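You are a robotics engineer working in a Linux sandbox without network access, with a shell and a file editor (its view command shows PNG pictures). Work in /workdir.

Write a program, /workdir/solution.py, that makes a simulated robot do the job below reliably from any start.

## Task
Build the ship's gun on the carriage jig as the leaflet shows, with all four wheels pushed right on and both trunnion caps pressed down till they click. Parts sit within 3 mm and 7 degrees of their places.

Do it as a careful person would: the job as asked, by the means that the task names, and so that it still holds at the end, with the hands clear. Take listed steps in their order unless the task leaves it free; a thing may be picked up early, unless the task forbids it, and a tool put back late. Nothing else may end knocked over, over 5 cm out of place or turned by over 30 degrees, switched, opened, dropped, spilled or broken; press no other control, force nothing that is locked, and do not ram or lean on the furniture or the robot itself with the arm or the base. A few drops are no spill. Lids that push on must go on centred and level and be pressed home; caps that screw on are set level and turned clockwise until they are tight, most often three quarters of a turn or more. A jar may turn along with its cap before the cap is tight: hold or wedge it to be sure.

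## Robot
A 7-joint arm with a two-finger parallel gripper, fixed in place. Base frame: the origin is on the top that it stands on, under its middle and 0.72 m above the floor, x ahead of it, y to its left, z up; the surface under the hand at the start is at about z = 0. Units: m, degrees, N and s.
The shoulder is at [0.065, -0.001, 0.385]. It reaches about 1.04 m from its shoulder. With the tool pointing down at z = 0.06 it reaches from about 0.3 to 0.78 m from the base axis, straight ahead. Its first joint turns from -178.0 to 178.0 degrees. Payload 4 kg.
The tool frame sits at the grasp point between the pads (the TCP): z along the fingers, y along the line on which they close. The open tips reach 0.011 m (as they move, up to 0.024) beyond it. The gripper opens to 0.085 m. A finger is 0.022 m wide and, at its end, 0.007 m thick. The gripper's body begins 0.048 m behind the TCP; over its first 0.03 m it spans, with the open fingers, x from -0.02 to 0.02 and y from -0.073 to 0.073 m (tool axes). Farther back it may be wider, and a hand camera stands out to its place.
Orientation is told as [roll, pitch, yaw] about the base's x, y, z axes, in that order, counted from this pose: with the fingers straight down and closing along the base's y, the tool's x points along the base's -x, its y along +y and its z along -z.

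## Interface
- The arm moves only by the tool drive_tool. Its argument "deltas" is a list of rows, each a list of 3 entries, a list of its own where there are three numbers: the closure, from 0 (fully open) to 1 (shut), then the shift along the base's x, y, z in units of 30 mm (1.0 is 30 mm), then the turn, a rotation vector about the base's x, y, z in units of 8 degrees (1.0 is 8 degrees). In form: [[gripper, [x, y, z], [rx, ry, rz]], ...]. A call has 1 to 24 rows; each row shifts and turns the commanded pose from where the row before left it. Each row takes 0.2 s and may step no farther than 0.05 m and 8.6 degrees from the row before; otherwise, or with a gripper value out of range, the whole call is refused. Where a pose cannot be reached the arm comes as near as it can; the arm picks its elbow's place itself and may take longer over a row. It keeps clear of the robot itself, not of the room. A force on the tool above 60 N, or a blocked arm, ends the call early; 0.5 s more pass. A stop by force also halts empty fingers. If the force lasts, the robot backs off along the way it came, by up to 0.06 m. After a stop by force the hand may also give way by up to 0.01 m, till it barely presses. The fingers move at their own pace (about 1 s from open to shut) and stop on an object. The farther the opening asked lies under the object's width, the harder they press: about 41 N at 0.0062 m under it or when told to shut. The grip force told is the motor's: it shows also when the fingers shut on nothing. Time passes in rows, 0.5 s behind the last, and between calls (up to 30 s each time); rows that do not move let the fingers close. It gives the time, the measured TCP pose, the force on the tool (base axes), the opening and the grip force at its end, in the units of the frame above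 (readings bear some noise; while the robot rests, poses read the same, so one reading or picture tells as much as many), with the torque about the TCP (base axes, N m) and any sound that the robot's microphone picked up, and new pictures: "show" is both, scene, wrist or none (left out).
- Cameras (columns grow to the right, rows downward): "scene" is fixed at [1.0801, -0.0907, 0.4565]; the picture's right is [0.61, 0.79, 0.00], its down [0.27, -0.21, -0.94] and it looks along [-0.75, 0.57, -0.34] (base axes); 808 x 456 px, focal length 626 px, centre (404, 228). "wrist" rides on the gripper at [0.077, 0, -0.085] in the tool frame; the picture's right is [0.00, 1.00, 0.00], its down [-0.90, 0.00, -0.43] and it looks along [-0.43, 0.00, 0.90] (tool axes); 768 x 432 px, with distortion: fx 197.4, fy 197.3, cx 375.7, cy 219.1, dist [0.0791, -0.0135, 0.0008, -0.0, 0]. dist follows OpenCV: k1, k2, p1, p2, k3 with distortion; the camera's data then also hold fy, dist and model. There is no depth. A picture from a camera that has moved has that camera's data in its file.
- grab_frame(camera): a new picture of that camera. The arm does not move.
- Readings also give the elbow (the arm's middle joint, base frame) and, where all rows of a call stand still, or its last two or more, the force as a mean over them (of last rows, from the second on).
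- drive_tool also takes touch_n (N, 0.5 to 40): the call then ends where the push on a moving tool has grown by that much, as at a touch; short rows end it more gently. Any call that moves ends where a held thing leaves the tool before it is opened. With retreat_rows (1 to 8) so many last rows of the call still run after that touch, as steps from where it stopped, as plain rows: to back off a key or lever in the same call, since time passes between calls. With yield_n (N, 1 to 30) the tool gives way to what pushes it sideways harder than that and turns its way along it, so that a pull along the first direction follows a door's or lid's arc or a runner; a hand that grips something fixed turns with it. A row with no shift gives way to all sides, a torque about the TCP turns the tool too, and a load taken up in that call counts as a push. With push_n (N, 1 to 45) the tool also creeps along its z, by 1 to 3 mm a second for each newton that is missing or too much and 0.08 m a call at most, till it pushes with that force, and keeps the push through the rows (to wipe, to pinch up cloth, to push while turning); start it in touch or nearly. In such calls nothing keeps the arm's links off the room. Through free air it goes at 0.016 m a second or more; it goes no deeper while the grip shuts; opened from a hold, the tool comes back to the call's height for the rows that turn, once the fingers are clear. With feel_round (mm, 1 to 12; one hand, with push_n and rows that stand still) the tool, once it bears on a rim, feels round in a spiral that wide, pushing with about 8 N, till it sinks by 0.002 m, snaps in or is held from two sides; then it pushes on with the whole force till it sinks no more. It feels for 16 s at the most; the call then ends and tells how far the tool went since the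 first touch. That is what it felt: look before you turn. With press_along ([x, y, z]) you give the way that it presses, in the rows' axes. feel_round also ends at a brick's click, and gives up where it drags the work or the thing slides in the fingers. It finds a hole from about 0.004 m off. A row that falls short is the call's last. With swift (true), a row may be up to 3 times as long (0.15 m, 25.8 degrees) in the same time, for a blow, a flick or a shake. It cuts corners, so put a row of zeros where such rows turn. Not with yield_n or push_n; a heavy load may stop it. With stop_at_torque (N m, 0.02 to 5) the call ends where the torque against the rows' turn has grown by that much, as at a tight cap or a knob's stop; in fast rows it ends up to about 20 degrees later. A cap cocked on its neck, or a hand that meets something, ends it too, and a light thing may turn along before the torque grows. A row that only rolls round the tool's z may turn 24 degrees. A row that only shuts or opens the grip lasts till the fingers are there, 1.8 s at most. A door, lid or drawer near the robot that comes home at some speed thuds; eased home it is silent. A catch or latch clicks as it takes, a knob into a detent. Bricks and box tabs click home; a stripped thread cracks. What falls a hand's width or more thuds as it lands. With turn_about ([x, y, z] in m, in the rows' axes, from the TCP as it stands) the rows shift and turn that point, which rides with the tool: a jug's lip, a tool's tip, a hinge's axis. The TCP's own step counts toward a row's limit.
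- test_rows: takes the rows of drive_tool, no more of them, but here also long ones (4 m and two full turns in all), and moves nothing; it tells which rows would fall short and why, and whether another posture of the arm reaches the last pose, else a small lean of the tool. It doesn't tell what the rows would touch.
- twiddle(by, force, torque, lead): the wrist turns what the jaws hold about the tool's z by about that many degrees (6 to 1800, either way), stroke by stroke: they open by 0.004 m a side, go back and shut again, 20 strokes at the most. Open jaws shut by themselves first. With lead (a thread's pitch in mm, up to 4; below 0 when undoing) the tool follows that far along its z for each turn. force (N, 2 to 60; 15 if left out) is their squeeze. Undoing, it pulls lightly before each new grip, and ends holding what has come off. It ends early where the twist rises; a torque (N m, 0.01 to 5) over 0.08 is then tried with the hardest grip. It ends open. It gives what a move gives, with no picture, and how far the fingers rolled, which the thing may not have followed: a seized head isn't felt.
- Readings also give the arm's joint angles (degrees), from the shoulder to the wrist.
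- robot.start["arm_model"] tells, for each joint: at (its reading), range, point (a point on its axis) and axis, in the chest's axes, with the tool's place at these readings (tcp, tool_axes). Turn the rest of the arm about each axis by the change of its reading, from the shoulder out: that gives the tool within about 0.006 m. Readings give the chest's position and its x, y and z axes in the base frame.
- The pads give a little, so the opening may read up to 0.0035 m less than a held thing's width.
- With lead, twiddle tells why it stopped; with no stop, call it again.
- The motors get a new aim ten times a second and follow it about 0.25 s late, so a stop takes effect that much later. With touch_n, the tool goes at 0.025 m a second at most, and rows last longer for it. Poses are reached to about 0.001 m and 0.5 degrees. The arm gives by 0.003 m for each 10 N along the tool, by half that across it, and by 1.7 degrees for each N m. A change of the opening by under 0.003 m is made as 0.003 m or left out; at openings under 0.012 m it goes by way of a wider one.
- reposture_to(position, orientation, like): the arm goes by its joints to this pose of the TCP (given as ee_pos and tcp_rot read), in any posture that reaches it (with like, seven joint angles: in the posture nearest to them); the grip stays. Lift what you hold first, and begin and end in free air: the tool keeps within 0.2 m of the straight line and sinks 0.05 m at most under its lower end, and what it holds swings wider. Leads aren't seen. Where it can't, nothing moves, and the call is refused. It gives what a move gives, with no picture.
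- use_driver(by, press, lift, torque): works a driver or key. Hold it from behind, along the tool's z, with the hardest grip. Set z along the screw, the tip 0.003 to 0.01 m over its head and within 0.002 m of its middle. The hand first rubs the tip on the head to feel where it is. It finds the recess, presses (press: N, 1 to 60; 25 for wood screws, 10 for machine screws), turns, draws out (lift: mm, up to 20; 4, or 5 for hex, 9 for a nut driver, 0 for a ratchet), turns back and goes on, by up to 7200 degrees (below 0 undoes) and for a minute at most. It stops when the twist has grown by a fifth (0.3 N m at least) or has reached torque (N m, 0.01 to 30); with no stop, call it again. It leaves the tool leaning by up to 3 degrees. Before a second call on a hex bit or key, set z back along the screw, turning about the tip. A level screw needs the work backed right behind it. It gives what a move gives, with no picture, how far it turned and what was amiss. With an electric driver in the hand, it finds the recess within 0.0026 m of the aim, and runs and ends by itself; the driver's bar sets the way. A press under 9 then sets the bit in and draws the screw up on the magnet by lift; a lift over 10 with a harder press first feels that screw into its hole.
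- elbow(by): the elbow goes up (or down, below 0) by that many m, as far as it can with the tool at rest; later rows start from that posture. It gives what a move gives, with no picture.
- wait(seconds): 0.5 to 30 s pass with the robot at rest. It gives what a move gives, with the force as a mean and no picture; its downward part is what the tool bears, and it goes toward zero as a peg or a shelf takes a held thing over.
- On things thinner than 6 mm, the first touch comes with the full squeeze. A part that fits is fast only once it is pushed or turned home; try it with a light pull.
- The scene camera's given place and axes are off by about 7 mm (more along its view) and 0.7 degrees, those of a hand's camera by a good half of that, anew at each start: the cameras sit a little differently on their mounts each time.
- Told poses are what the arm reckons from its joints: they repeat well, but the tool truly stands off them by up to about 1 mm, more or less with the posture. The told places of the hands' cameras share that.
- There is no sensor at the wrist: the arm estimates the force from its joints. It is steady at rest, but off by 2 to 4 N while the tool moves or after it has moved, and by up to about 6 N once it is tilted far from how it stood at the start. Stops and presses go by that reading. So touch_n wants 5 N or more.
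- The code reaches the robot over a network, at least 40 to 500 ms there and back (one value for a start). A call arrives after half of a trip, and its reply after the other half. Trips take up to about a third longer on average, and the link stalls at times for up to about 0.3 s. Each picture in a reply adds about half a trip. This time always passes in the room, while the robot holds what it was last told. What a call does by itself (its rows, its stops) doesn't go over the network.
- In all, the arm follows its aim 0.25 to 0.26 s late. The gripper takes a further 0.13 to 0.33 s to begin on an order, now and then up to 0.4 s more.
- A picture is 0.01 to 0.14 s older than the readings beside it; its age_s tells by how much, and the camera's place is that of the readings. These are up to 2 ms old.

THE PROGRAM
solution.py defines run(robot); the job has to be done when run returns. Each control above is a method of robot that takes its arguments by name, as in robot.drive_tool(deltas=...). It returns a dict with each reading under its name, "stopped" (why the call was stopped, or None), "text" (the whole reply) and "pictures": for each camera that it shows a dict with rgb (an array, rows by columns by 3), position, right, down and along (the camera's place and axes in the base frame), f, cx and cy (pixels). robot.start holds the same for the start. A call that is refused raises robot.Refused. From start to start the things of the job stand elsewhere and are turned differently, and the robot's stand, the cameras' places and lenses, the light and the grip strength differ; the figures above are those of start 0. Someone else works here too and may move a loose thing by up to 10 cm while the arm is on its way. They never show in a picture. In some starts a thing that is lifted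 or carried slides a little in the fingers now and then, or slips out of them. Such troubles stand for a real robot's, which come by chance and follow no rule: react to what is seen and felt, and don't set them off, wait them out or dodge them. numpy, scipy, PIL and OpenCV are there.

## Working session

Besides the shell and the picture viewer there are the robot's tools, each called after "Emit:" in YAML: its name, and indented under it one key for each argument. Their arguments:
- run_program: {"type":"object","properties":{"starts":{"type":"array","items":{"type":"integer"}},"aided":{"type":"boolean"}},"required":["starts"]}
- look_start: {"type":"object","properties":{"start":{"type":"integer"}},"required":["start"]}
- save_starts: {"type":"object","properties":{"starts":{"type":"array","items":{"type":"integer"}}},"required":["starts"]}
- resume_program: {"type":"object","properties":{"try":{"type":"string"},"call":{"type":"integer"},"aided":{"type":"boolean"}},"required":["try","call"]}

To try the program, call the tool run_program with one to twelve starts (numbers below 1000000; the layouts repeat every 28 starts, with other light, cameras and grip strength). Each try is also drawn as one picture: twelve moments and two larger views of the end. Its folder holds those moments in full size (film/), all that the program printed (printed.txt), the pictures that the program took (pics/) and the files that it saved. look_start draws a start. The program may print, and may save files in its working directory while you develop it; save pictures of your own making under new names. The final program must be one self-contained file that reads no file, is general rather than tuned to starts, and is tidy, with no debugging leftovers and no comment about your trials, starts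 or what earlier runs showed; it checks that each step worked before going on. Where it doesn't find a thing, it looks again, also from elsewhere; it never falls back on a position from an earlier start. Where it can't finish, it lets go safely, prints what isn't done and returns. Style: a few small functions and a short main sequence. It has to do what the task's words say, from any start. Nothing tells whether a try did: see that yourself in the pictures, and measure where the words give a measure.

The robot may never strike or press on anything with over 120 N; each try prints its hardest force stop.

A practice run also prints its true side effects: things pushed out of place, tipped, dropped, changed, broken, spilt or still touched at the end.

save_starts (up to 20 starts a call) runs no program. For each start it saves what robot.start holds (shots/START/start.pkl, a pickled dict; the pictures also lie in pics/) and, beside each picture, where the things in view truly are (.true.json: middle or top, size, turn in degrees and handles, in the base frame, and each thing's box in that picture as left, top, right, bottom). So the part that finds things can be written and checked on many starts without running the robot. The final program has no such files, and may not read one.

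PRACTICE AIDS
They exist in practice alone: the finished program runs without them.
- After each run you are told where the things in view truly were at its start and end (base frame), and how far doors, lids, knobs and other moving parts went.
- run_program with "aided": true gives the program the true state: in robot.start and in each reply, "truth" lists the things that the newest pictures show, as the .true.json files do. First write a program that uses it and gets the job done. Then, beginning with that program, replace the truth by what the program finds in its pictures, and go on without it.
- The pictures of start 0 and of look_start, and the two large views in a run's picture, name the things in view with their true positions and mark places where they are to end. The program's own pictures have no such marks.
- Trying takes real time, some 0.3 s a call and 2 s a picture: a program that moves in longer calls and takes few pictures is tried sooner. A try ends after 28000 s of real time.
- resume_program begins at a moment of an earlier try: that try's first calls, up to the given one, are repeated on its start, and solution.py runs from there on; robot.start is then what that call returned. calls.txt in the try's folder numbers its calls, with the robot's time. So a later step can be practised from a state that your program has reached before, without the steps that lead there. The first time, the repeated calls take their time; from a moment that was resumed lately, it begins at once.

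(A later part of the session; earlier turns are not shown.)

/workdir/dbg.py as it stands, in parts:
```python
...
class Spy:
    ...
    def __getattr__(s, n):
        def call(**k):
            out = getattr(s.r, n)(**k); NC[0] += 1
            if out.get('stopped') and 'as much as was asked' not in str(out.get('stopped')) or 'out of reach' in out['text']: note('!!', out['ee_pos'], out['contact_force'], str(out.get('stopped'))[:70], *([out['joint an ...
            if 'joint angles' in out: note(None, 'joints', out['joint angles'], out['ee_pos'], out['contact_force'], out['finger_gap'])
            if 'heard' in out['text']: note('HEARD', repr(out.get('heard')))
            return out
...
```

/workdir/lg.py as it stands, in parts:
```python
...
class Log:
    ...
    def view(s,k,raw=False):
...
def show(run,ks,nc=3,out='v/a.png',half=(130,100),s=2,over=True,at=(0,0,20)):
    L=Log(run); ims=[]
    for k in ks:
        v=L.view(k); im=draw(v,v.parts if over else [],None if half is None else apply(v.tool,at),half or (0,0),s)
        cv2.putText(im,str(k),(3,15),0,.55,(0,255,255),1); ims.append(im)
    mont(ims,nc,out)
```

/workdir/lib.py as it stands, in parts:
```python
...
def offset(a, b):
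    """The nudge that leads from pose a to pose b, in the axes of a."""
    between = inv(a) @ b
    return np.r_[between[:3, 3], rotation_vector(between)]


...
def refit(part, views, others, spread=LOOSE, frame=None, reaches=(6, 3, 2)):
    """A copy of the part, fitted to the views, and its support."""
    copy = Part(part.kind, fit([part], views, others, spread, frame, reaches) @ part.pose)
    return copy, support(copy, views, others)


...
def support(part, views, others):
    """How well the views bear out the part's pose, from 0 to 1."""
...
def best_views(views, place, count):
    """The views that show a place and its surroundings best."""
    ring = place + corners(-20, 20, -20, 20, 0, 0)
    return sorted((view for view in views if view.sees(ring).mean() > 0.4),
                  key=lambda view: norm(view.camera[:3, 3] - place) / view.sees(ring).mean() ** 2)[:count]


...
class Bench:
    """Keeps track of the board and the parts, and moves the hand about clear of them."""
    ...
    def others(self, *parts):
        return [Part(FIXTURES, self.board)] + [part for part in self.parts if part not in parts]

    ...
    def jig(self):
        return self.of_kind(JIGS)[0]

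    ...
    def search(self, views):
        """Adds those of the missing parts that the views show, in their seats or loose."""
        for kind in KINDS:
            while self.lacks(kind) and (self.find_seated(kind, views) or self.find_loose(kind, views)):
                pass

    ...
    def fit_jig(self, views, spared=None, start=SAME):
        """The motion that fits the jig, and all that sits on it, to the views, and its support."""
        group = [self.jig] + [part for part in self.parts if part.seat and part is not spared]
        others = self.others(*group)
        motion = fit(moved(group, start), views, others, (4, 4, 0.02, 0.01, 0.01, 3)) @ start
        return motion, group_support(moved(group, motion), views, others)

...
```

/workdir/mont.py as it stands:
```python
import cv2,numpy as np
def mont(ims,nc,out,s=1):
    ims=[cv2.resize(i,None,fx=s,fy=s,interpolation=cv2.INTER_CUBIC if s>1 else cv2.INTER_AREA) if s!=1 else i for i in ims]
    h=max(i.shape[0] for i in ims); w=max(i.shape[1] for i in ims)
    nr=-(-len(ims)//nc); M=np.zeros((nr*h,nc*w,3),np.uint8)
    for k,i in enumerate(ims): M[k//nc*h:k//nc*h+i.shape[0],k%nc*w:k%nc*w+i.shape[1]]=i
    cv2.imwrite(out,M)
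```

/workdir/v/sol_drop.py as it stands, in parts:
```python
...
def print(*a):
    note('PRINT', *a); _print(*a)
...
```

```bash
cd /workdir; grep -v "seated 0.00" runs/034_start25/x_notes.txt | awk '/DROP cheek/{f=1} f' | cut -c1-200 | grep -v "check\|  jig" | head -90
```

```text
102 p31  DROP cheek 8 11 [ -5.1  21.0 120.2]
105 p31  PRINT the cheek slipped out of the fingers
124 p39  !! [0.3834, -0.1067, 0.1599] [-0.7, -2.9, 0.4] None [-30.2, 30.3, -16.4, 125.1, 19.9, 26.8, 103.1]  can: row 1
chest position: [-0.0, -0.0001, 0.3849]
chest axes: [[1.0, 0.0, 0.0], [0.0, 1.0, 0.0], [
136 p45    lost axletree 0.32
144 p49    hunt cheek [433.5 117.6  46.1] [0.11, 0.16]
147 p50  !! [0.4688, 0.0371, 0.1095] [0.3, -1.7, 1.2] None [26.2, 44.6, 18.7, 108.9, -2.7, 33.8, -114.8]  can: row 1
chest position: [-0.0, -0.0001, 0.3849]
chest axes: [[1.0, 0.0, 0.0], [0.0, 1.0, 0.0], [
158 p55  !! [0.4402, -0.0129, 0.1094] [0.1, -1.6, 1.0] None [-4.8, 47.0, -16.8, 105.7, 30.6, 47.8, 11.8]  can: row 1
chest position: [-0.0, -0.0001, 0.3849]
chest axes: [[1.0, 0.0, 0.0], [0.0, 1.0, 0.0], [
163 p57  !! [0.4537, -0.0207, 0.1094] [0.7, -1.8, -0.1] None [-26.7, 42.8, -19.2, 117.4, 0.6, 21.4, 86.9]  can: row 1
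chest position: [-0.0, -0.0001, 0.3849]
chest axes: [[1.0, 0.0, 0.0], [0.0, 1.0, 0.0], [
171 p60  !! [0.5686, 0.1368, 0.1099] [0.7, -1.9, 2.0] None [25.1, 53.7, 7.7, 81.4, 5.1, 52.3, -128.7]  can: row 1
chest position: [-0.0, -0.0001, 0.3849]
chest axes: [[1.0, 0.0, 0.0], [0.0, 1.0, 0.0], [
182 p65  !! [0.5407, 0.087, 0.1094] [-0.5, -1.2, 0.5] None [9.0, 56.3, -12.1, 78.7, 20.3, 63.7, 15.7]  can: row 1
chest position: [-0.0, -0.0001, 0.3849]
chest axes: [[1.0, 0.0, 0.0], [0.0, 1.0, 0.0], [
189 p68  !! [0.7174, 0.2218, 0.1098] [0.3, -1.8, 0.6] None [17.4, 69.8, -8.2, 41.6, 11.6, 67.9, 110.5]  can: row 1
chest position: [-0.0, -0.0001, 0.3849]
chest axes: [[1.0, 0.0, 0.0], [0.0, 1.0, 0.0], [
198 p72  !! [0.4777, 0.1598, 0.1415] [-0.5, 0.0, 1.4] None [33.9, 41.5, 22.7, 104.9, -27.4, 40.7, -40.0]  can: row 1
chest position: [-0.0, -0.0001, 0.3849]
chest axes: [[1.0, 0.0, 0.0], [0.0, 1.0, 0.0], [
200 p73  ['jig', 'cheek', 'barrel', 'quoin', 'trunnion cap', 'trunnion cap', 'axletree*', 'wheel', 'wheel', 'wheel', 'wheel', 'axletree', 'cheek']
204 p75    rival 98.88 0.10 0.37
204 p75    lost axletree 0.37
204 p75  PRINT the axletree is not where it was
209 p76  !! [0.5212, 0.0891, 0.159] [-0.8, 0.0, 0.6] None [31.8, 44.1, 23.3, 95.2, -7.8, 48.8, -113.7]  can: row 1
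chest position: [-0.0, -0.0001, 0.3849]
chest axes: [[1.0, 0.0, 0.0], [0.0, 1.0, 0.0], [
224 p83  !! [0.3876, -0.1026, 0.1595] [-0.5, -1.7, 0.2] None [-21.5, 29.2, -9.3, 126.5, 20.1, 24.0, 99.8]  can: row 1
chest position: [-0.0, -0.0001, 0.3849]
chest axes: [[1.0, 0.0, 0.0], [0.0, 1.0, 0.0], [
236 p89  ['jig', 'cheek', 'barrel', 'quoin', 'trunnion cap', 'trunnion cap', 'axletree*', 'wheel', 'wheel', 'wheel', 'wheel', 'cheek', 'axletree']
240 p91  drag axletree [424.7  79.7  45.1] [-30.6 -25.7   0.0] (array([ 0., -0.,  0.]), np.float64(-140.0))
244 p91    on top [3.1 5.5 2.3] [ 0.5 -1.4  3.2]
245 p91    dragged [-28.6 -20.8   0.7] [-0.7 -2.5  0.1]
250 p93    rival 20.61 0.00 0.00
250 p93    lost axletree 0.00
250 p93  PRINT the axletree did not follow the fingers
255 p94  !! [0.5175, 0.0846, 0.1587] [0.4, -2.1, 1.9] None [31.6, 44.9, 21.2, 94.0, -2.4, 50.8, -118.8]  can: row 1
chest position: [-0.0, -0.0001, 0.3849]
chest axes: [[1.0, 0.0, 0.0], [0.0, 1.0, 0.0], [
268 p100 !! [0.4891, 0.0339, 0.1587] [-0.1, -1.4, -0.8] None [-19.0, 35.6, -21.9, 118.5, 6.7, 18.3, 40.6]  can: row 1
chest position: [-0.0, -0.0001, 0.3849]
chest axes: [[1.0, 0.0, 0.0], [0.0, 1.0, 0.0], [
273 p102 !! [0.5174, 0.0266, 0.1589] [1.0, -1.9, 0.2] None [-19.4, 44.7, -17.3, 96.5, -7.7, 47.4, 116.6]  can: row 1
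chest position: [-0.0, -0.0001, 0.3849]
chest axes: [[1.0, 0.0, 0.0], [0.0, 1.0, 0.0], [
282 p106 !! [0.4752, 0.1531, 0.1417] [-0.1, -1.8, -0.7] None [35.6, 40.8, 24.1, 106.9, -27.0, 38.5, -39.8]  can: row 1
chest position: [-0.0, -0.0001, 0.3849]
chest axes: [[1.0, 0.0, 0.0], [0.0, 1.0, 0.0], [
284 p107 ['jig', 'cheek', 'barrel', 'quoin', 'trunnion cap', 'trunnion cap', 'axletree*', 'wheel', 'wheel', 'wheel', 'wheel', 'cheek', 'axletree']
284 p107 plan rear axletree 0.58 [  0.0   0.0 -37.4   0.0   0.0 -90.0] 28 28
298 p111 picked axletree [ 0.2 -0.1 -0.4  0.0 -0.2 -0.1] 14.10 36.20
301 p112   slid [-0.0  0.2  0.1  0.0 -0.3  0.1] 0.58 TRUE [-0.0  0.5  0.6 -0.3]
301 p112   stays [ 0.1  0.0 -0.1] 0.65
305 p113   slid [ 0.0  0.0 -0.1  0.0  0.0 -0.0] 0.61 TRUE [0.2 0.0 0.5 0.9]
305 p113   stays [ 0.1  0.0 -0.1] 0.61
307 p113   at [-0.2 -0.2  0.1] [-0.2 -0.6  6.9]
307 p113   at [-0.2 -0.2  0.1] [-0.2 -0.6  6.9]
313 p115 plan left cheek 2.00 [-31.0   0.0 -42.8  23.5   0.0 178.5] 23 23
325 p119 picked cheek [-0.2  0.2 -0.1 -0.1  0.0  0.1] 9.00 32.00
328 p120   slid [-0.0  0.2  0.0  0.2 -0.1  0.1] 0.65 TRUE [ 0.6 -0.1 -0.8  0.7]
328 p120   stays [0.0 0.0 0.0] 0.54
332 p121   slid [-0.0 -0.1 -0.1  0.2  0.0 -0.0] 0.65 TRUE [ 0.2  0.1 -0.3 -0.3]
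332 p121   stays [ 0.0 -0.0  0.0] 0.47
336 p121   at [0.2 0.1 0.1] [-1.1 -1.7  5.0]
336 p121   at [0.2 0.1 0.1] [-1.1 -1.7  5.0]
346 p125 drag cheek [389.2 137.3  17.6] [-37.6  13.7   0.0] (array([ 0., -0.,  0.]), np.float64(160.0))
350 p125   on top [ 0.9  0.1 -0.1] [ 0.5 -1.7  2.2]
351 p125   dragged [-38.4  14.2  -1.5] [ 0.5 -0.7  0.1]
356 p127   rival 56.50 0.01 0.06
356 p127   lost cheek 0.06
356 p127 PRINT the cheek did not follow the fingers
361 p128 !! [0.5165, 0.0853, 0.1598] [0.9, -1.0, -0.3] None [32.8, 44.8, 22.7, 94.3, -3.5, 50.7, -117.6]  can: row 1
chest position: [-0.0, -0.0001, 0.3849]
chest axes: [[1.0, 0.0, 0.0], [0.0, 1.0, 0.0], [
376 p135 !! [0.3836, -0.1067, 0.1596] [0.9, -1.6, -0.3] None [-32.2, 30.9, -19.0, 124.7, 22.4, 27.6, 100.7]  can: row 1
chest position: [-0.0, -0.0001, 0.3849]
chest axes: [[1.0, 0.0, 0.0], [0.0, 1.0, 0.0], [
388 p141 ['jig', 'cheek*', 'barrel', 'quoin', 'trunnion cap', 'trunnion cap', 'axletree*', 'wheel', 'wheel', 'wheel', 'wheel', 'axletree*', 'cheek']
392 p143 drag cheek [389.1 137.4  17.5] [-37.6  13.7   0.0] (array([ 0., -0.,  0.]), np.float64(160.0))
396 p143   on top [ 0.4 -0.1  0.2] [-1.8 -1.7  2.5]
397 p143   dragged [-37.5  14.0  -1.3] [ 0.9 -0.8  0.7]
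```

```bash
cd /workdir; export OMP_NUM_THREADS=1 OPENBLAS_NUM_THREADS=1; python3 - <<'E'
from lg import *
show('034_start13',[124,125,126,127,128,129],nc=2,half=None,s=1)
E
```

```text
(no output)
```

View /workdir/v/a.png

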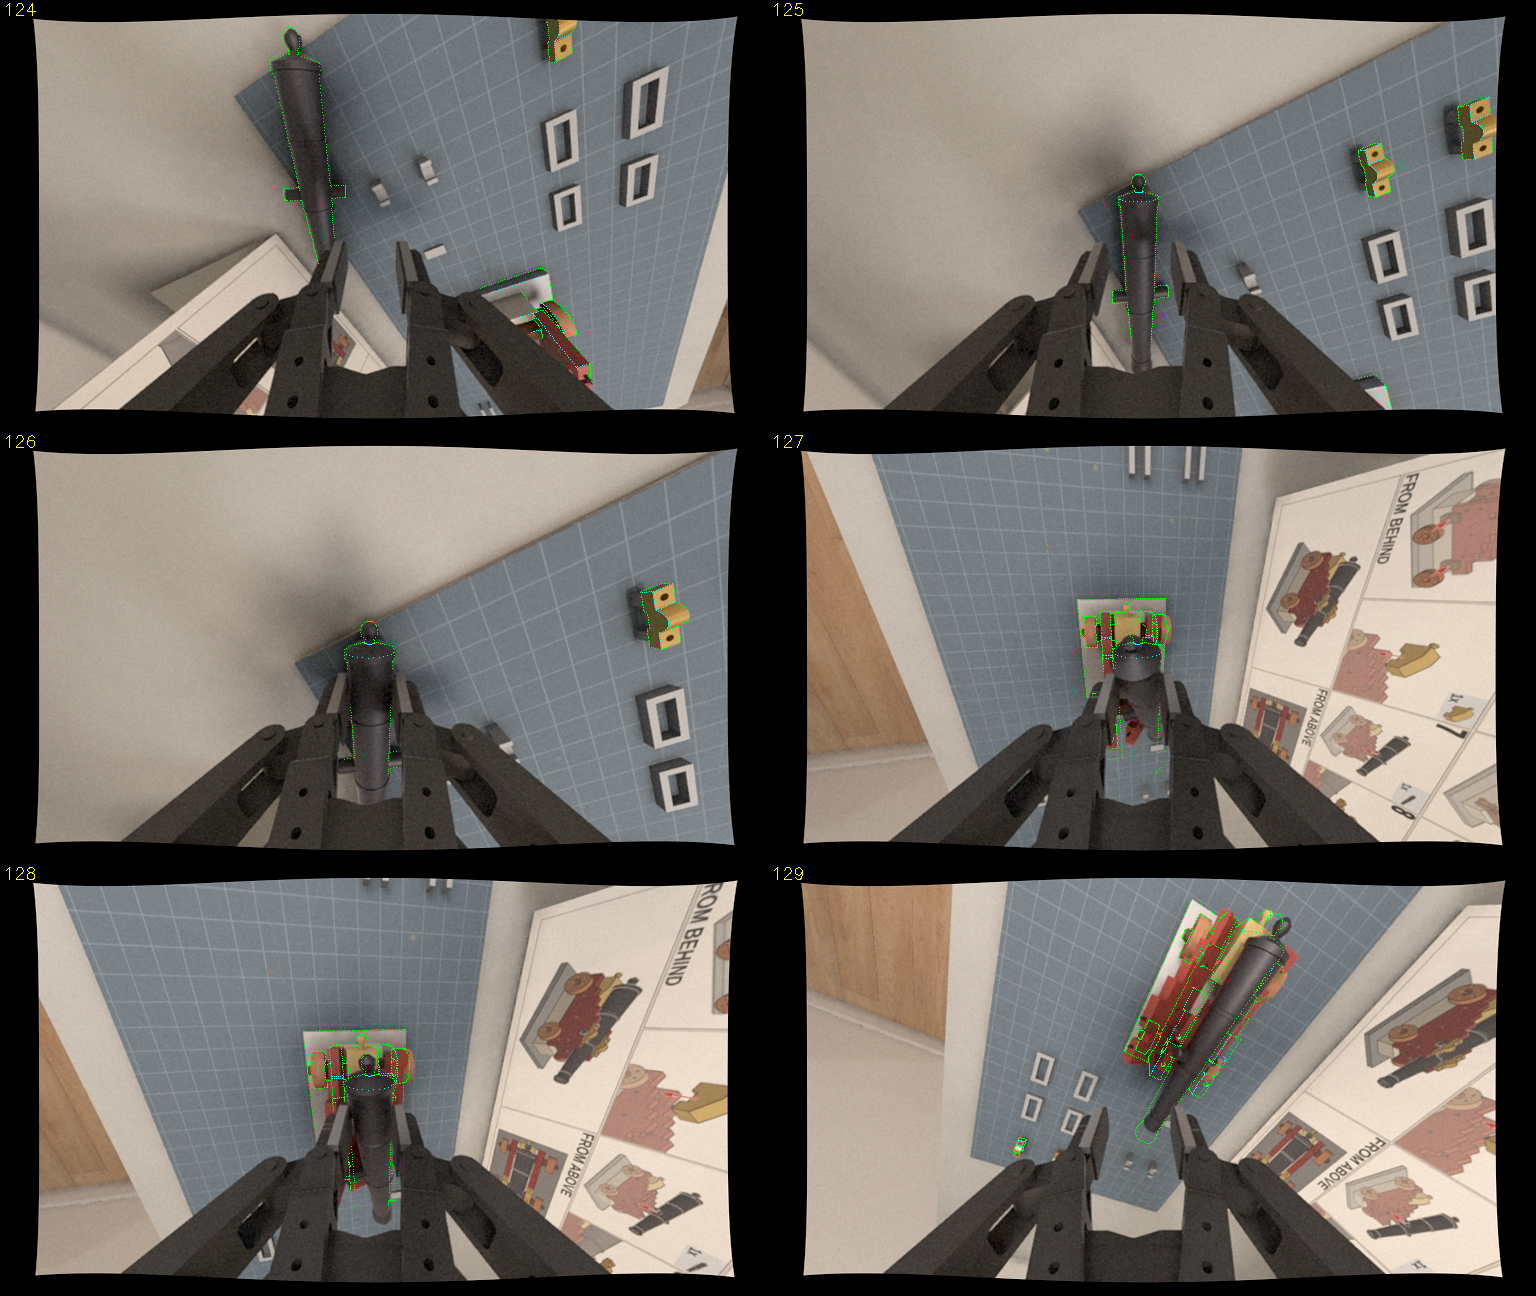

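```bash
cd /workdir; for f in runs/0{25,28,32,34}_*/x_notes.txt; do echo -n "$(dirname $f | cut -c6-) "; grep -A6 "plan barrel" $f | grep -E "plan barrel|picked|slid|held|swung" | sed -E 's/^ *[0-9]+ p[0-9]+ +//' | sed -E 's/plan barrel//; s/picked barrel \[.*\]/F/; s/slid \[[^]]*\]//' | tr '\n' '|' | cut -c1-260; echo; done
```

```text
025_start1  0.32 [ 59.5   0.0 -15.4   0.0   0.0 180.0] 40.50 40.50|F 27.40 43.70| 0.44 wide [-0.5  0.7  0.2  0.0 -0.3  0.2] 0.49 TRUE [0.2 0.1 0.0 4.6]| 0.42 wide [-0.3  0.3  0.4  0.0 -0.3 -0.3] 0.45 TRUE [0.0 0.2 0.8 4.6]|

025_start10  3.63 [ 61.6   0.0 -15.2   0.0  -8.0   0.0] 40.50 40.50|F 27.20 29.20| 0.49 wide [-0.4  0.3  0.9 -0.0  0.6 -0.1] 0.49 TRUE [-0.1 -0.1  0.4  0.7]| 0.44 wide [ 0.2  0.0 -0.2  0.1  0.3 -0.0] 0.46 TRUE [ 0.2 -0.1 -0.5 -0.3]|

025_start14  0.31 [ 59.5   0.0 -15.4   0.0   0.0 180.0] 40.50 40.50|F 27.20 32.60| 0.48 wide [-0.6 -0.1  0.4  0.2 -0.2 -0.4] 0.53 TRUE [-0.4 -0.1  0.1  3.9]| 0.50 wide [-0.3  0.1  0.5  0.1 -0.2 -0.2] 0.52 TRUE [0.1 0.2 0.5 2.9]|

025_start15  1.71 [ 59.5  -3.0 -17.1 -10.0   0.0   0.0] 40.50 40.50|F 26.80 29.80| 0.46 wide [ 0.1  0.1  4.5 -0.2  4.1  0.1] 0.56 TRUE [ 0.4 -0.3  4.0  3.7]| 0.50 wide [ 0.2 -0.2  2.4 -0.2  2.2  0.2] 0.57 TRUE [ 0.3 -0.5  2.1  1.9]|

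025_start17  9.37 [ 75.7   0.0 -16.8   0.0 -30.0   0.0] 40.50 40.50|F 28.00 37.70| 0.12 wide [ 3.7  0.7  5.6  0.1  4.9 -0.3] 0.24 TRUE [4.4 0.6 6.2 5.9]| 0.14 wide [ 2.6 -0.0  4.0  0.2  3.6  0.2] 0.23 TRUE [4.4 0.6 5.6 5.8]|

025_start19  0.32 [ 59.5   0.0 -15.4   0.0   0.0 180.0] 40.50 40.50|F 27.10 29.80| 0.49 wide [-0.3  0.0  1.1  0.0 -1.1 -0.2] 0.51 TRUE [ 0.7 -0.4  1.5  5.9]| 0.51 wide [-0.1 -0.0  0.3 -0.2 -0.2 -0.0] 0.46 TRUE [0.1 0.1 0.3 4.6]|

025_start2  0.33 [ 59.5   0.0 -15.4   0.0   0.0 180.0] 40.50 40.50|F 27.10 25.90| 0.38 wide [-0.9  0.0  7.7 -0.1 -7.3 -0.5] 0.52 TRUE [-0.7  0.1  7.3  9.0]| 0.49 wide [-0.9 -0.4  3.5  0.1 -4.7 -0.5] 0.50 TRUE [-0.4 -0.8  1.8  8.9]|

025_start3  0.35 [ 59.5   0.0 -15.4   0.0   0.0 180.0] 40.50 40.50|F 26.90 43.10| 0.47 wide [-0.9  0.4  0.1  0.2  0.2  0.0] 0.51 TRUE [ 0.4  0.5 -0.5  5.8]| 0.47 wide [-0.7 -0.0 -1.5  0.0 -1.3 -0.0] 0.43 TRUE [ 0.3 -0.5 -1.3  5.9]|

025_start5  2.37 [ 59.5  -3.0 -17.1  -0.0  15.7 179.3] 40.50 40.50| 1.97 [ 59.5  -3.0 -17.1  -0.0  15.7 179.3] 40.50 40.50|F 27.10 30.30| 0.54 wide [-0.4  0.5  2.8 -0.1 -2.7  0.1] 0.59 TRUE [1.9 0.4 1.6 3.7]| 0.51 wide [-0.6  0.2  0.7  0.1 -0.4 -0.1] 0.50 TRUE [ 1.5 -0.4

025_start9  2.38 [ 59.5   3.0 -17.1  10.0   0.0   0.0] 40.50 40.50|F 26.60 38.20|!! [0.4574, 0.3367, 0.1613] [0.7, -0.2, 0.2] stopped in row 7: the held thing left the tool; the commanded pose is | 0.34 [ 59.5   0.0 -15.4   0.0   0.0   0.0] 40.50 40.50|F 27.40 37.90| 0.4

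028_start28  0.32 [ 59.5   0.0 -15.4   0.0   0.0 180.0] 40.50 40.50|F 27.30 19.20| 0.34 wide [-0.6 -0.1 10.0 -0.1 -9.7 -0.4] 0.47 TRUE [-0.4 -0.0 10.7 10.8]| 0.32 wide [-0.7 -0.2  5.5  0.1 -6.5  0.8] 0.37 TRUE [-0.0 -0.2  4.2  9.7]|

028_start32  0.34 [ 59.5   0.0 -15.4   0.0   0.0   0.0] 40.50 40.50|F 27.20 30.60| 0.51 wide [ 0.1 -0.1 -0.2 -0.6  0.2  0.2] 0.51 TRUE [ 0.2  0.3 -0.2  2.7]| 0.46 wide [ 0.4  0.3 -1.7  0.1 -0.4 -0.1] 0.47 TRUE [-0.1 -0.5 -0.7  2.7]|

028_start34  0.33 [ 59.5   0.0 -15.4   0.0   0.0 180.0] 40.50 40.50|F 26.60 21.70| 0.42 wide [-0.3 -0.0  0.4  0.1 -0.2 -0.1] 0.42 TRUE [0.7 0.1 0.6 6.7]| 0.41 wide [-0.2  0.1  0.7 -0.0 -0.4 -0.1] 0.41 TRUE [0.8 0.1 0.3 7.5]|

028_start35  0.32 [ 59.5   0.0 -15.4   0.0   0.0 180.0] 40.50 40.50|F 27.20 22.10| 0.34 wide [-1.6 -0.1 10.5 -0.0 -9.9 -0.4] 0.57 TRUE [-0.7 -0.7 10.0 13.0]| 0.56 wide [-0.2 -0.0  0.2 -0.1 -0.1 -0.0] 0.56 TRUE [ 0.2 -1.0  0.7  7.8]|

028_start36 
028_start39  0.31 [ 59.5   0.0 -15.4   0.0   0.0 180.0] 40.50 40.50|F 27.30 33.50| 0.49 wide [-0.5 -0.1  0.3  0.2 -0.2 -0.5] 0.52 TRUE [ 0.3 -0.2 -0.1  4.8]| 0.50 wide [-0.1 -0.1 -0.5  0.1  0.4 -0.0] 0.44 TRUE [ 0.1 -0.7  0.3  4.7]| 1.37 [ 59.5   0.0 -15.4   0.0   0.0 180

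028_start40  2.66 [ 59.5  -3.0 -17.1  -0.0  15.7 179.3] 40.50 40.50|F 27.10 27.10| 0.53 wide [-0.4  0.6 -0.0 -0.5 -0.5 -0.1] 0.56 TRUE [0.1 0.3 0.5 4.5]| 0.58 wide [-0.4  0.0  0.1 -0.6  0.3 -0.1] 0.61 TRUE [ 0.1  0.1 -0.3  4.7]|

028_start41  9.06 [ 51.9   0.0 -17.8  35.9   0.0 176.4] 32.50 40.50|F 27.10 37.10| 0.26 wide [-1.5  1.3 10.4  0.4 -7.7  1.0] 0.35 TRUE [ 4.3  1.3 11.4 12.6]| 0.22 wide [-0.4  1.4 11.1  0.3 -9.1  1.0] 0.34 TRUE [ 4.0  1.5 10.8 11.6]| 1.95 [ 59.5   3.0 -17.1   0.0 -15.7 179

028_start44  0.31 [ 59.5   0.0 -15.4   0.0   0.0 180.0] 40.50 40.50|F 27.20 32.70| 0.44 wide [-0.4  0.3 -0.3  0.3  0.3  0.0] 0.43 TRUE [-0.1  0.4  0.0  4.0]| 0.41 wide [-0.3  0.4  0.7  0.2 -0.4 -0.3] 0.47 TRUE [0.5 0.2 1.6 3.5]|

028_start46  4.03 [ 59.5   0.0 -17.4   0.0   0.0   0.0] 40.50 40.50|F 27.40 33.90| 0.43 wide [-0.3  0.6  0.1  0.8 -0.2 -0.3] 0.44 TRUE [-0.1 -0.2 -0.4  2.6]| 0.43 wide [-0.3 -1.3  1.8  0.5  0.8  1.0] 0.45 TRUE [ 0.5 -0.6  0.0  2.7]|

028_start48  0.32 [ 59.5   0.0 -15.4   0.0   0.0 180.0] 40.50 40.50|F 27.20 22.50| 0.47 wide [-0.4 -0.4  0.4  0.2 -0.4 -0.6] 0.48 TRUE [ 0.2 -1.0  0.5  1.7]| 0.50 wide [ 0.0  0.2 -0.5 -0.2  0.3 -0.3] 0.49 TRUE [ 1.0 -0.6 -0.5  1.8]|

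028_start49  1.79 [ 59.5  -3.0 -17.1  -0.0  15.7 179.3] 40.50 40.50|F 27.10 33.40| 0.54 wide [-0.5  0.4  1.7 -0.2 -1.1 -0.1] 0.56 TRUE [0.4 0.5 0.7 5.6]| 0.59 wide [-0.3  0.1  0.3 -0.0 -0.1 -0.1] 0.60 TRUE [ 0.1 -0.0 -0.7  6.0]|

032_start11  0.31 [ 59.5   0.0 -15.4   0.0   0.0 180.0] 40.50 40.50|F 27.10 22.80| 0.27 wide [ -1.2  -0.3  10.7   0.0 -10.0  -0.4] 0.52 TRUE [-1.1 -0.1 10.9 11.9]| 0.52 wide [-0.2  0.1 -0.2 -0.0  0.1 -0.1] 0.51 TRUE [ 0.2 -0.4  0.3  5.9]|

032_start13 
032_start16  0.31 [ 59.5   0.0 -15.4   0.0   0.0 180.0] 40.50 40.50|F 27.20 31.40| 0.50 wide [-0.7  0.1  0.2  0.1  0.1 -0.2] 0.51 TRUE [ 0.2 -0.1 -0.2  6.0]| 0.47 wide [-0.2  0.2 -0.3  0.0  0.2 -0.3] 0.48 TRUE [ 0.6 -0.2  0.3  5.9]|

032_start18  3.50 [ 59.5   0.0 -17.4   0.0   0.0   0.0] 40.50 40.50|F 27.10 29.60| 0.57 wide [ 0.0 -0.1  0.6  0.3  0.4  0.2] 0.57 TRUE [ 0.2 -0.9  0.1  1.8]| 0.55 wide [ 0.1 -0.7  0.6 -0.1  0.7  0.5] 0.55 TRUE [ 0.7 -0.0 -0.8  1.9]|

032_start22 
032_start23 
032_start24 
032_start25 
032_start27  1.97 [ 59.5  -3.0 -17.1 -10.0   0.0   0.0] 40.50 40.50|F 27.20 32.80| 6.14 [ 64.5  -3.2 -18.4  -9.9 -15.0   1.3] 40.50 40.50|F 27.20 33.80| 0.43 wide [-0.1  0.3 -1.4 -0.4 -0.1 -0.0] 0.44 TRUE [  0.6   0.3  -0.1 175.8]| 0.41 wide [ 0.6  0.2 -0.4 -0.2  0.6 -0.1

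032_start54 
034_start13  7.01 [ 54.5   0.0 -18.7  23.5   0.0 178.5] 35.50 40.50| 5.37 [ 57.1  -3.0 -16.9 -10.0   8.0  -0.7] 40.50 40.50|F 26.80 24.30| 0.13 TRUE [ 8.2  6.9 40.8 33.6]|swung [ 0.4 -0.1  1.2  0.0  1.1 -0.0] 0.14| 0.27 TRUE [ 0.6  3.6 22.6 16.7]|swung [ 0.8  3.6 21.8  0.

034_start18  3.51 [ 59.5   0.0 -15.4   0.0   0.0   0.0] 40.50 40.50|F 27.10 26.40| 0.55 TRUE [ 0.3 -0.9 -0.1  1.6]| 0.56 TRUE [ 0.6 -0.2 -0.7  2.8]|

034_start22  0.58 [ 59.5   0.0 -15.4   0.0   0.0 180.0] 40.50 40.50|F 26.70 25.80| 1.79 [ 59.5   0.0 -17.4   0.0   0.0 180.0] 40.50 40.50|F 27.30 25.10| 0.40 TRUE [ -0.0  -0.6   9.8 169.9]|swung [-0.7 -0.2 10.1 -0.0 -9.2 -0.4] 0.56| 0.49 TRUE [  0.7  -0.2  -0.7 174.9]|swu

034_start23  0.32 [ 59.5   0.0 -15.4   0.0   0.0 180.0] 40.50 40.50|F 27.20 22.30| 0.53 TRUE [ 0.0 -0.7  0.7  4.8]| 0.53 TRUE [ 0.6 -0.1  1.2  4.5]|

034_start24  0.30 [ 59.5   0.0 -15.4   0.0   0.0 180.0] 40.50 40.50|F 27.20 22.20| 0.27 TRUE [-0.5 -0.7 10.7 12.8]|swung [ -1.5  -0.1  11.7  -0.0 -11.0  -0.4] 0.53| 0.50 TRUE [ 0.5 -0.3 -0.1  7.8]|

034_start25 
```

```bash
cd /workdir; export OMP_NUM_THREADS=1 OPENBLAS_NUM_THREADS=1; sed -i "s/or 'out of reach' in out\['text'\]: note/or 'out of reach' in out['text'] and n != 'elbow': note/" dbg.py; grep -h -A2 "drag " runs/034_*/x_notes.txt runs/032_*/x_notes.txt | cut -c1-150 | head -70; python3 - <<'E'
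from lg import *
show('034_start25',[123,124,125,126],nc=2,half=None,s=1)
E
```

```text
240 p91  drag axletree [424.7  79.7  45.1] [-30.6 -25.7   0.0] (array([ 0., -0.,  0.]), np.float64(-140.0))
244 p91    on top [3.1 5.5 2.3] [ 0.5 -1.4  3.2]
245 p91    dragged [-28.6 -20.8   0.7] [-0.7 -2.5  0.1]
--
346 p125 drag cheek [389.2 137.3  17.6] [-37.6  13.7   0.0] (array([ 0., -0.,  0.]), np.float64(160.0))
350 p125   on top [ 0.9  0.1 -0.1] [ 0.5 -1.7  2.2]
351 p125   dragged [-38.4  14.2  -1.5] [ 0.5 -0.7  0.1]
--
392 p143 drag cheek [389.1 137.4  17.5] [-37.6  13.7   0.0] (array([ 0., -0.,  0.]), np.float64(160.0))
396 p143   on top [ 0.4 -0.1  0.2] [-1.8 -1.7  2.5]
397 p143   dragged [-37.5  14.0  -1.3] [ 0.9 -0.8  0.7]
--
438 p161 drag cheek [388.8 137.6  17.4] [-37.6  13.7   0.0] (array([ 0., -0.,  0.]), np.float64(160.0))
442 p161   on top [ 1.1 -0.3  0.4] [-0.7 -2.0  2.9]
443 p161   dragged [-36.5  13.6  -0.9] [-0.5 -1.5 -0.7]
--
485 p179 drag cheek [388.7 137.7  17.5] [-37.6  13.7   0.0] (array([ 0., -0.,  0.]), np.float64(160.0))
489 p179   on top [ 1.8 -1.6  0.6] [ 0.5 -1.2  2.2]
490 p179   dragged [-36.1  12.7  -0.9] [ 1.4 -0.9 -0.8]
--
531 p197 drag cheek [388.6 137.8  17.5] [-37.6  13.7   0.0] (array([ 0., -0.,  0.]), np.float64(160.0))
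535 p197   on top [2.8 1.8 0.3] [-0.8 -1.6  2.1]
536 p197   dragged [-36.2  15.9  -1.3] [-0.3 -0.9  0.4]
--
577 p215 drag cheek [388.5 137.8  17.4] [-37.6  13.7   0.0] (array([ 0., -0.,  0.]), np.float64(160.0))
581 p215   on top [ 0.0 -0.2 -0.1] [-0.8 -0.2  1.9]
582 p215   dragged [-38.2  13.4  -1.6] [ 0.2 -0.9 -0.3]
--
 93 p35  drag axletree [296.3 355.4  16.0] [40.0  0.0  0.0] (array([ 0., -0.,  0.]), np.float64(0.0))
 97 p35    on top [ 0.4  2.1 -0.3] [-0.9  0.0  3.1]
 98 p35    dragged [39.2  1.8 -0.2] [-3.2  0.7  5.5]
--
227 p77  drag cheek [217.3 379.6  13.6] [ -6.9 -39.4   0.0] (array([ 0., -0.,  0.]), np.float64(-100.0))
231 p77    on top [ 0.1 -0.1 -0.2] [-0.3 -2.2  3.2]
232 p77    dragged [ -6.7 -38.3  -0.1] [-0.6  0.6  5.3]
241 p81  drag cheek [210.3 340.7  13.6] [  6.9 -39.4   0.0] (array([ 0., -0.,  0.]), np.float64(-80.00000000000003))
245 p81    on top [ 0.9  0.1 -0.2] [ 1.4 -2.3  4.0]
246 p81    dragged [  7.3 -39.9   0.0] [-0.6 -1.6  4.5]
255 p85  drag cheek [216.6 302.2  13.6] [-6.9 39.4  0.0] (array([ 0., -0.,  0.]), np.float64(100.0))
259 p85    on top [ 0.4  1.0 -0.1] [ 0.5 -0.9  5.2]
260 p85    dragged [-5.2 39.6  0.0] [ 2.0 -3.2  6.1]
269 p89  drag cheek [210.5 339.5  13.5] [  6.9 -39.4   0.0] (array([ 0., -0.,  0.]), np.float64(-80.00000000000003))
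273 p89    on top [-0.3 -1.2  0.1] [ 0.4 -1.7  4.2]
274 p89    dragged [  5.5 -38.1  -0.2] [0.0 0.2 5.3]
283 p93  drag cheek [216.6 302.0  13.6] [-6.9 39.4  0.0] (array([ 0., -0.,  0.]), np.float64(100.0))
287 p93    on top [-1.3 -0.0 -0.4] [ 0.3 -2.4  4.5]
288 p93    dragged [-8.4 38.1 -0.2] [ 1.0 -3.9  6.1]
297 p97  drag cheek [209.4 339.6  13.5] [  6.9 -39.4   0.0] (array([ 0., -0.,  0.]), np.float64(-80.00000000000003))
301 p97    on top [ 0.2 -0.4  0.0] [ 0.2 -2.1  3.2]
302 p97    dragged [  7.1 -38.7  -0.1] [-0.1 -0.9  4.1]
311 p101 drag cheek [216.1 300.9  13.6] [-6.9 39.4  0.0] (array([ 0., -0.,  0.]), np.float64(100.0))
315 p101   on top [1.3 0.1 0.1] [ 0.1 -1.1  3.5]
316 p101   dragged [-5.6 37.2 -0.0] [ 0.4 -4.0  6.6]
325 p105 drag cheek [209.0 337.1  13.5] [  6.9 -39.4   0.0] (array([ 0., -0.,  0.]), np.float64(-80.00000000000003))
329 p105   on top [-0.5 -0.3  0.0] [-0.8 -2.5  3.7]
330 p105   dragged [  5.7 -39.4  -0.4] [-0.1  0.3  3.2]
339 p109 drag cheek [215.6 297.6  13.6] [-6.9 39.4  0.0] (array([ 0., -0.,  0.]), np.float64(100.0))
343 p109   on top [ 1.1 -0.8 -0.0] [ 0.1 -1.1  3.2]
344 p109   dragged [-6.2 36.7 -0.0] [-1.1 -3.5  7.1]
353 p113 drag cheek [208.8 332.6  13.5] [-6.9 39.4  0.0] (array([ 0., -0.,  0.]), np.float64(100.0))
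357 p113   on top [-0.4 -0.4 -0.4] [-0.1 -2.6  4.3]
358 p113   dragged [-7.6 37.5 -0.1] [ 1.6 -3.4  4.9]
367 p117 drag cheek [202.6 367.4  13.5] [  6.9 -39.4   0.0] (array([ 0., -0.,  0.]), np.float64(-80.00000000000003))
371 p117   on top [-0.2 -0.5 -0.3] [ 1.0 -1.1  2.5]
372 p117   dragged [  5.9 -38.3  -0.3] [-1.0  0.7  3.2]
381 p121 drag cheek [209.1 329.5  13.6] [-6.9 39.4  0.0] (array([ 0., -0.,  0.]), np.float64(100.0))
385 p121   on top [ 0.5 -0.6 -0.1] [ 0.3 -0.4  4.4]
386 p121   dragged [-6.3 37.9 -0.1] [ 0.3 -3.2  4.8]
--
228 p86  drag cheek [229.1 349.4  17.5] [40.0  0.0  0.0] (array([ 0., -0.,  0.]), np.float64(0.0))
```

View /workdir/v/a.png

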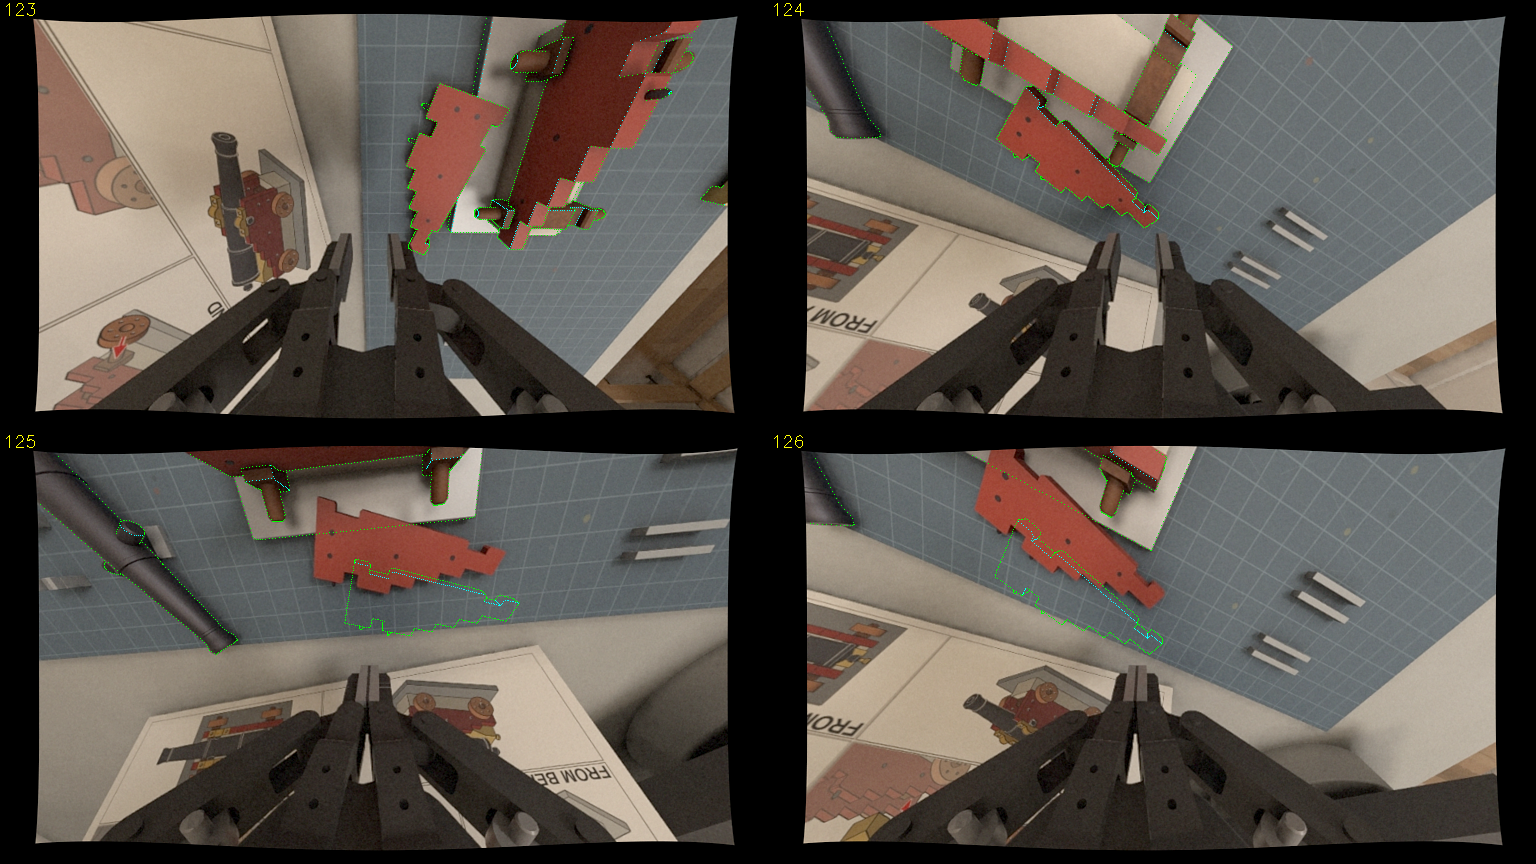

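```bash
cd /workdir; export OMP_NUM_THREADS=1 OPENBLAS_NUM_THREADS=1; python3 - <<'E'
import glob,re,collections,numpy as np
S=collections.defaultdict(list)
for f in sorted(glob.glob('runs/0[23][2-8]_*/x_notes.txt')):
    if f[5:8] not in('028','032','034'): continue
    kind=None; last=None
    for l in open(f):
        m=re.search(r'picked (.*?) \[',l)
        if m: kind=m[1]
        m=re.search(r'p(\d+) +slid \[.*?\] ([\d.]+)(?: wide \[.*?\] ([\d.]+))?',l)
        if m: last=[max(float(m[2]),float(m[3] or 0)),f[5:-12],m[1]]; S[kind].append(last)
        m=re.search(r'swung \[.*?\] ([\d.]+)',l)
        if m: last[0]=max(last[0],float(m[1]))
for k,v in S.items():
    v.sort(); print(k,len(v),np.percentile([x[0] for x in v],[5,25,50]),v[:7])
from lg import *
L=Log('034_start13'); b=Bench.__new__(Bench); b.board=L.board
for ks in (range(129,131),range(131,141)):
    vs=[L.view(k) for k in ks]; b.parts=vs[-1].parts; vs=best_views(vs,b.jig.middle,5)
    m,s=b.fit_jig(vs); print(offset(b.jig.pose,m@b.jig.pose).round(1),s,[(p.kind.name,round(float(support(p,vs,b.others(p))),2)) for p in b.parts if p.seat or p is b.jig])
    j,s=refit(b.jig,vs,b.others(b.jig),(4, 4, 0.02, 0.01, 0.01, 3)); print(offset(b.jig.pose,j.pose).round(1),s)
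E
```

```text
axletree 134 [0.4965 0.5425 0.58  ] [[0.39, '028_start36', '95'], [0.43, '028_start36', '111'], [0.45, '028_start36', '96'], [0.46, '028_start36', '110'], [0.49, '028_start34', '24'], [0.49, '034_start24', '49'], [0.49, '034_start24', '50']]
cheek 136 [0.5  0.57 0.61] [[0.29, '032_start22', '46'], [0.31, '032_start22', '47'], [0.46, '028_start39', '39'], [0.48, '032_start13', '214'], [0.48, '032_start13', '82'], [0.5, '032_start13', '90'], [0.5, '034_start24', '75']]
wheel 184 [0.5515 0.66   0.7   ] [[0.3, '028_start41', '49'], [0.32, '034_start13', '49'], [0.4, '028_start36', '143'], [0.43, '028_start36', '144'], [0.45, '028_start36', '135'], [0.47, '028_start36', '134'], [0.48, '028_start34', '83']]
quoin 38 [0.587 0.635 0.745] [[0.53, '032_start27', '113'], [0.57, '032_start27', '112'], [0.59, '034_start13', '102'], [0.59, '034_start13', '103'], [0.59, '034_start22', '112'], [0.6, '034_start22', '113'], [0.61, '028_start35', '84']]
barrel 45 [0.354 0.47  0.51 ] [[0.14, '034_start13', '128'], [0.34, '028_start41', '93'], [0.35, '028_start41', '92'], [0.37, '028_start28', '93'], [0.41, '028_start34', '109'], [0.42, '028_start34', '108'], [0.42, '032_start27', '135']]
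trunnion cap 94 [0.5865 0.69   0.77  ] [[0.52, '034_start24', '186'], [0.54, '034_start22', '153'], [0.55, '028_start46', '104'], [0.57, '034_start22', '160'], [0.58, '028_start34', '134'], [0.59, '032_start27', '142'], [0.62, '028_start34', '116']]
[-0.1  0.2  0.   0.  -0.  -0. ] 0.13731150204988737 [('jig', 0.21), ('cheek', 0.05), ('cheek', 0.18), ('axletree', 0.07), ('axletree', 0.06), ('wheel', 0.0), ('wheel', 0.28), ('wheel', 0.06), ('wheel', 0.26), ('quoin', 0.25), ('barrel', 0.07)]
[ 0.   0.2 -0.   0.  -0.  -0. ] 0.22901491727142537
[-0.2  0.3 -0.   0.  -0.   0.1] 0.18858546387502614 [('jig', 0.2), ('cheek', 0.01), ('cheek', 0.19), ('axletree', 0.09), ('axletree', 0.24), ('wheel', 0.02), ('wheel', 0.0), ('wheel', 0.02), ('wheel', 0.49), ('quoin', 0.41), ('barrel', 0.1)]
[-0.   0.5 -0.  -0.  -0.   0. ] 0.23300696413702124
```

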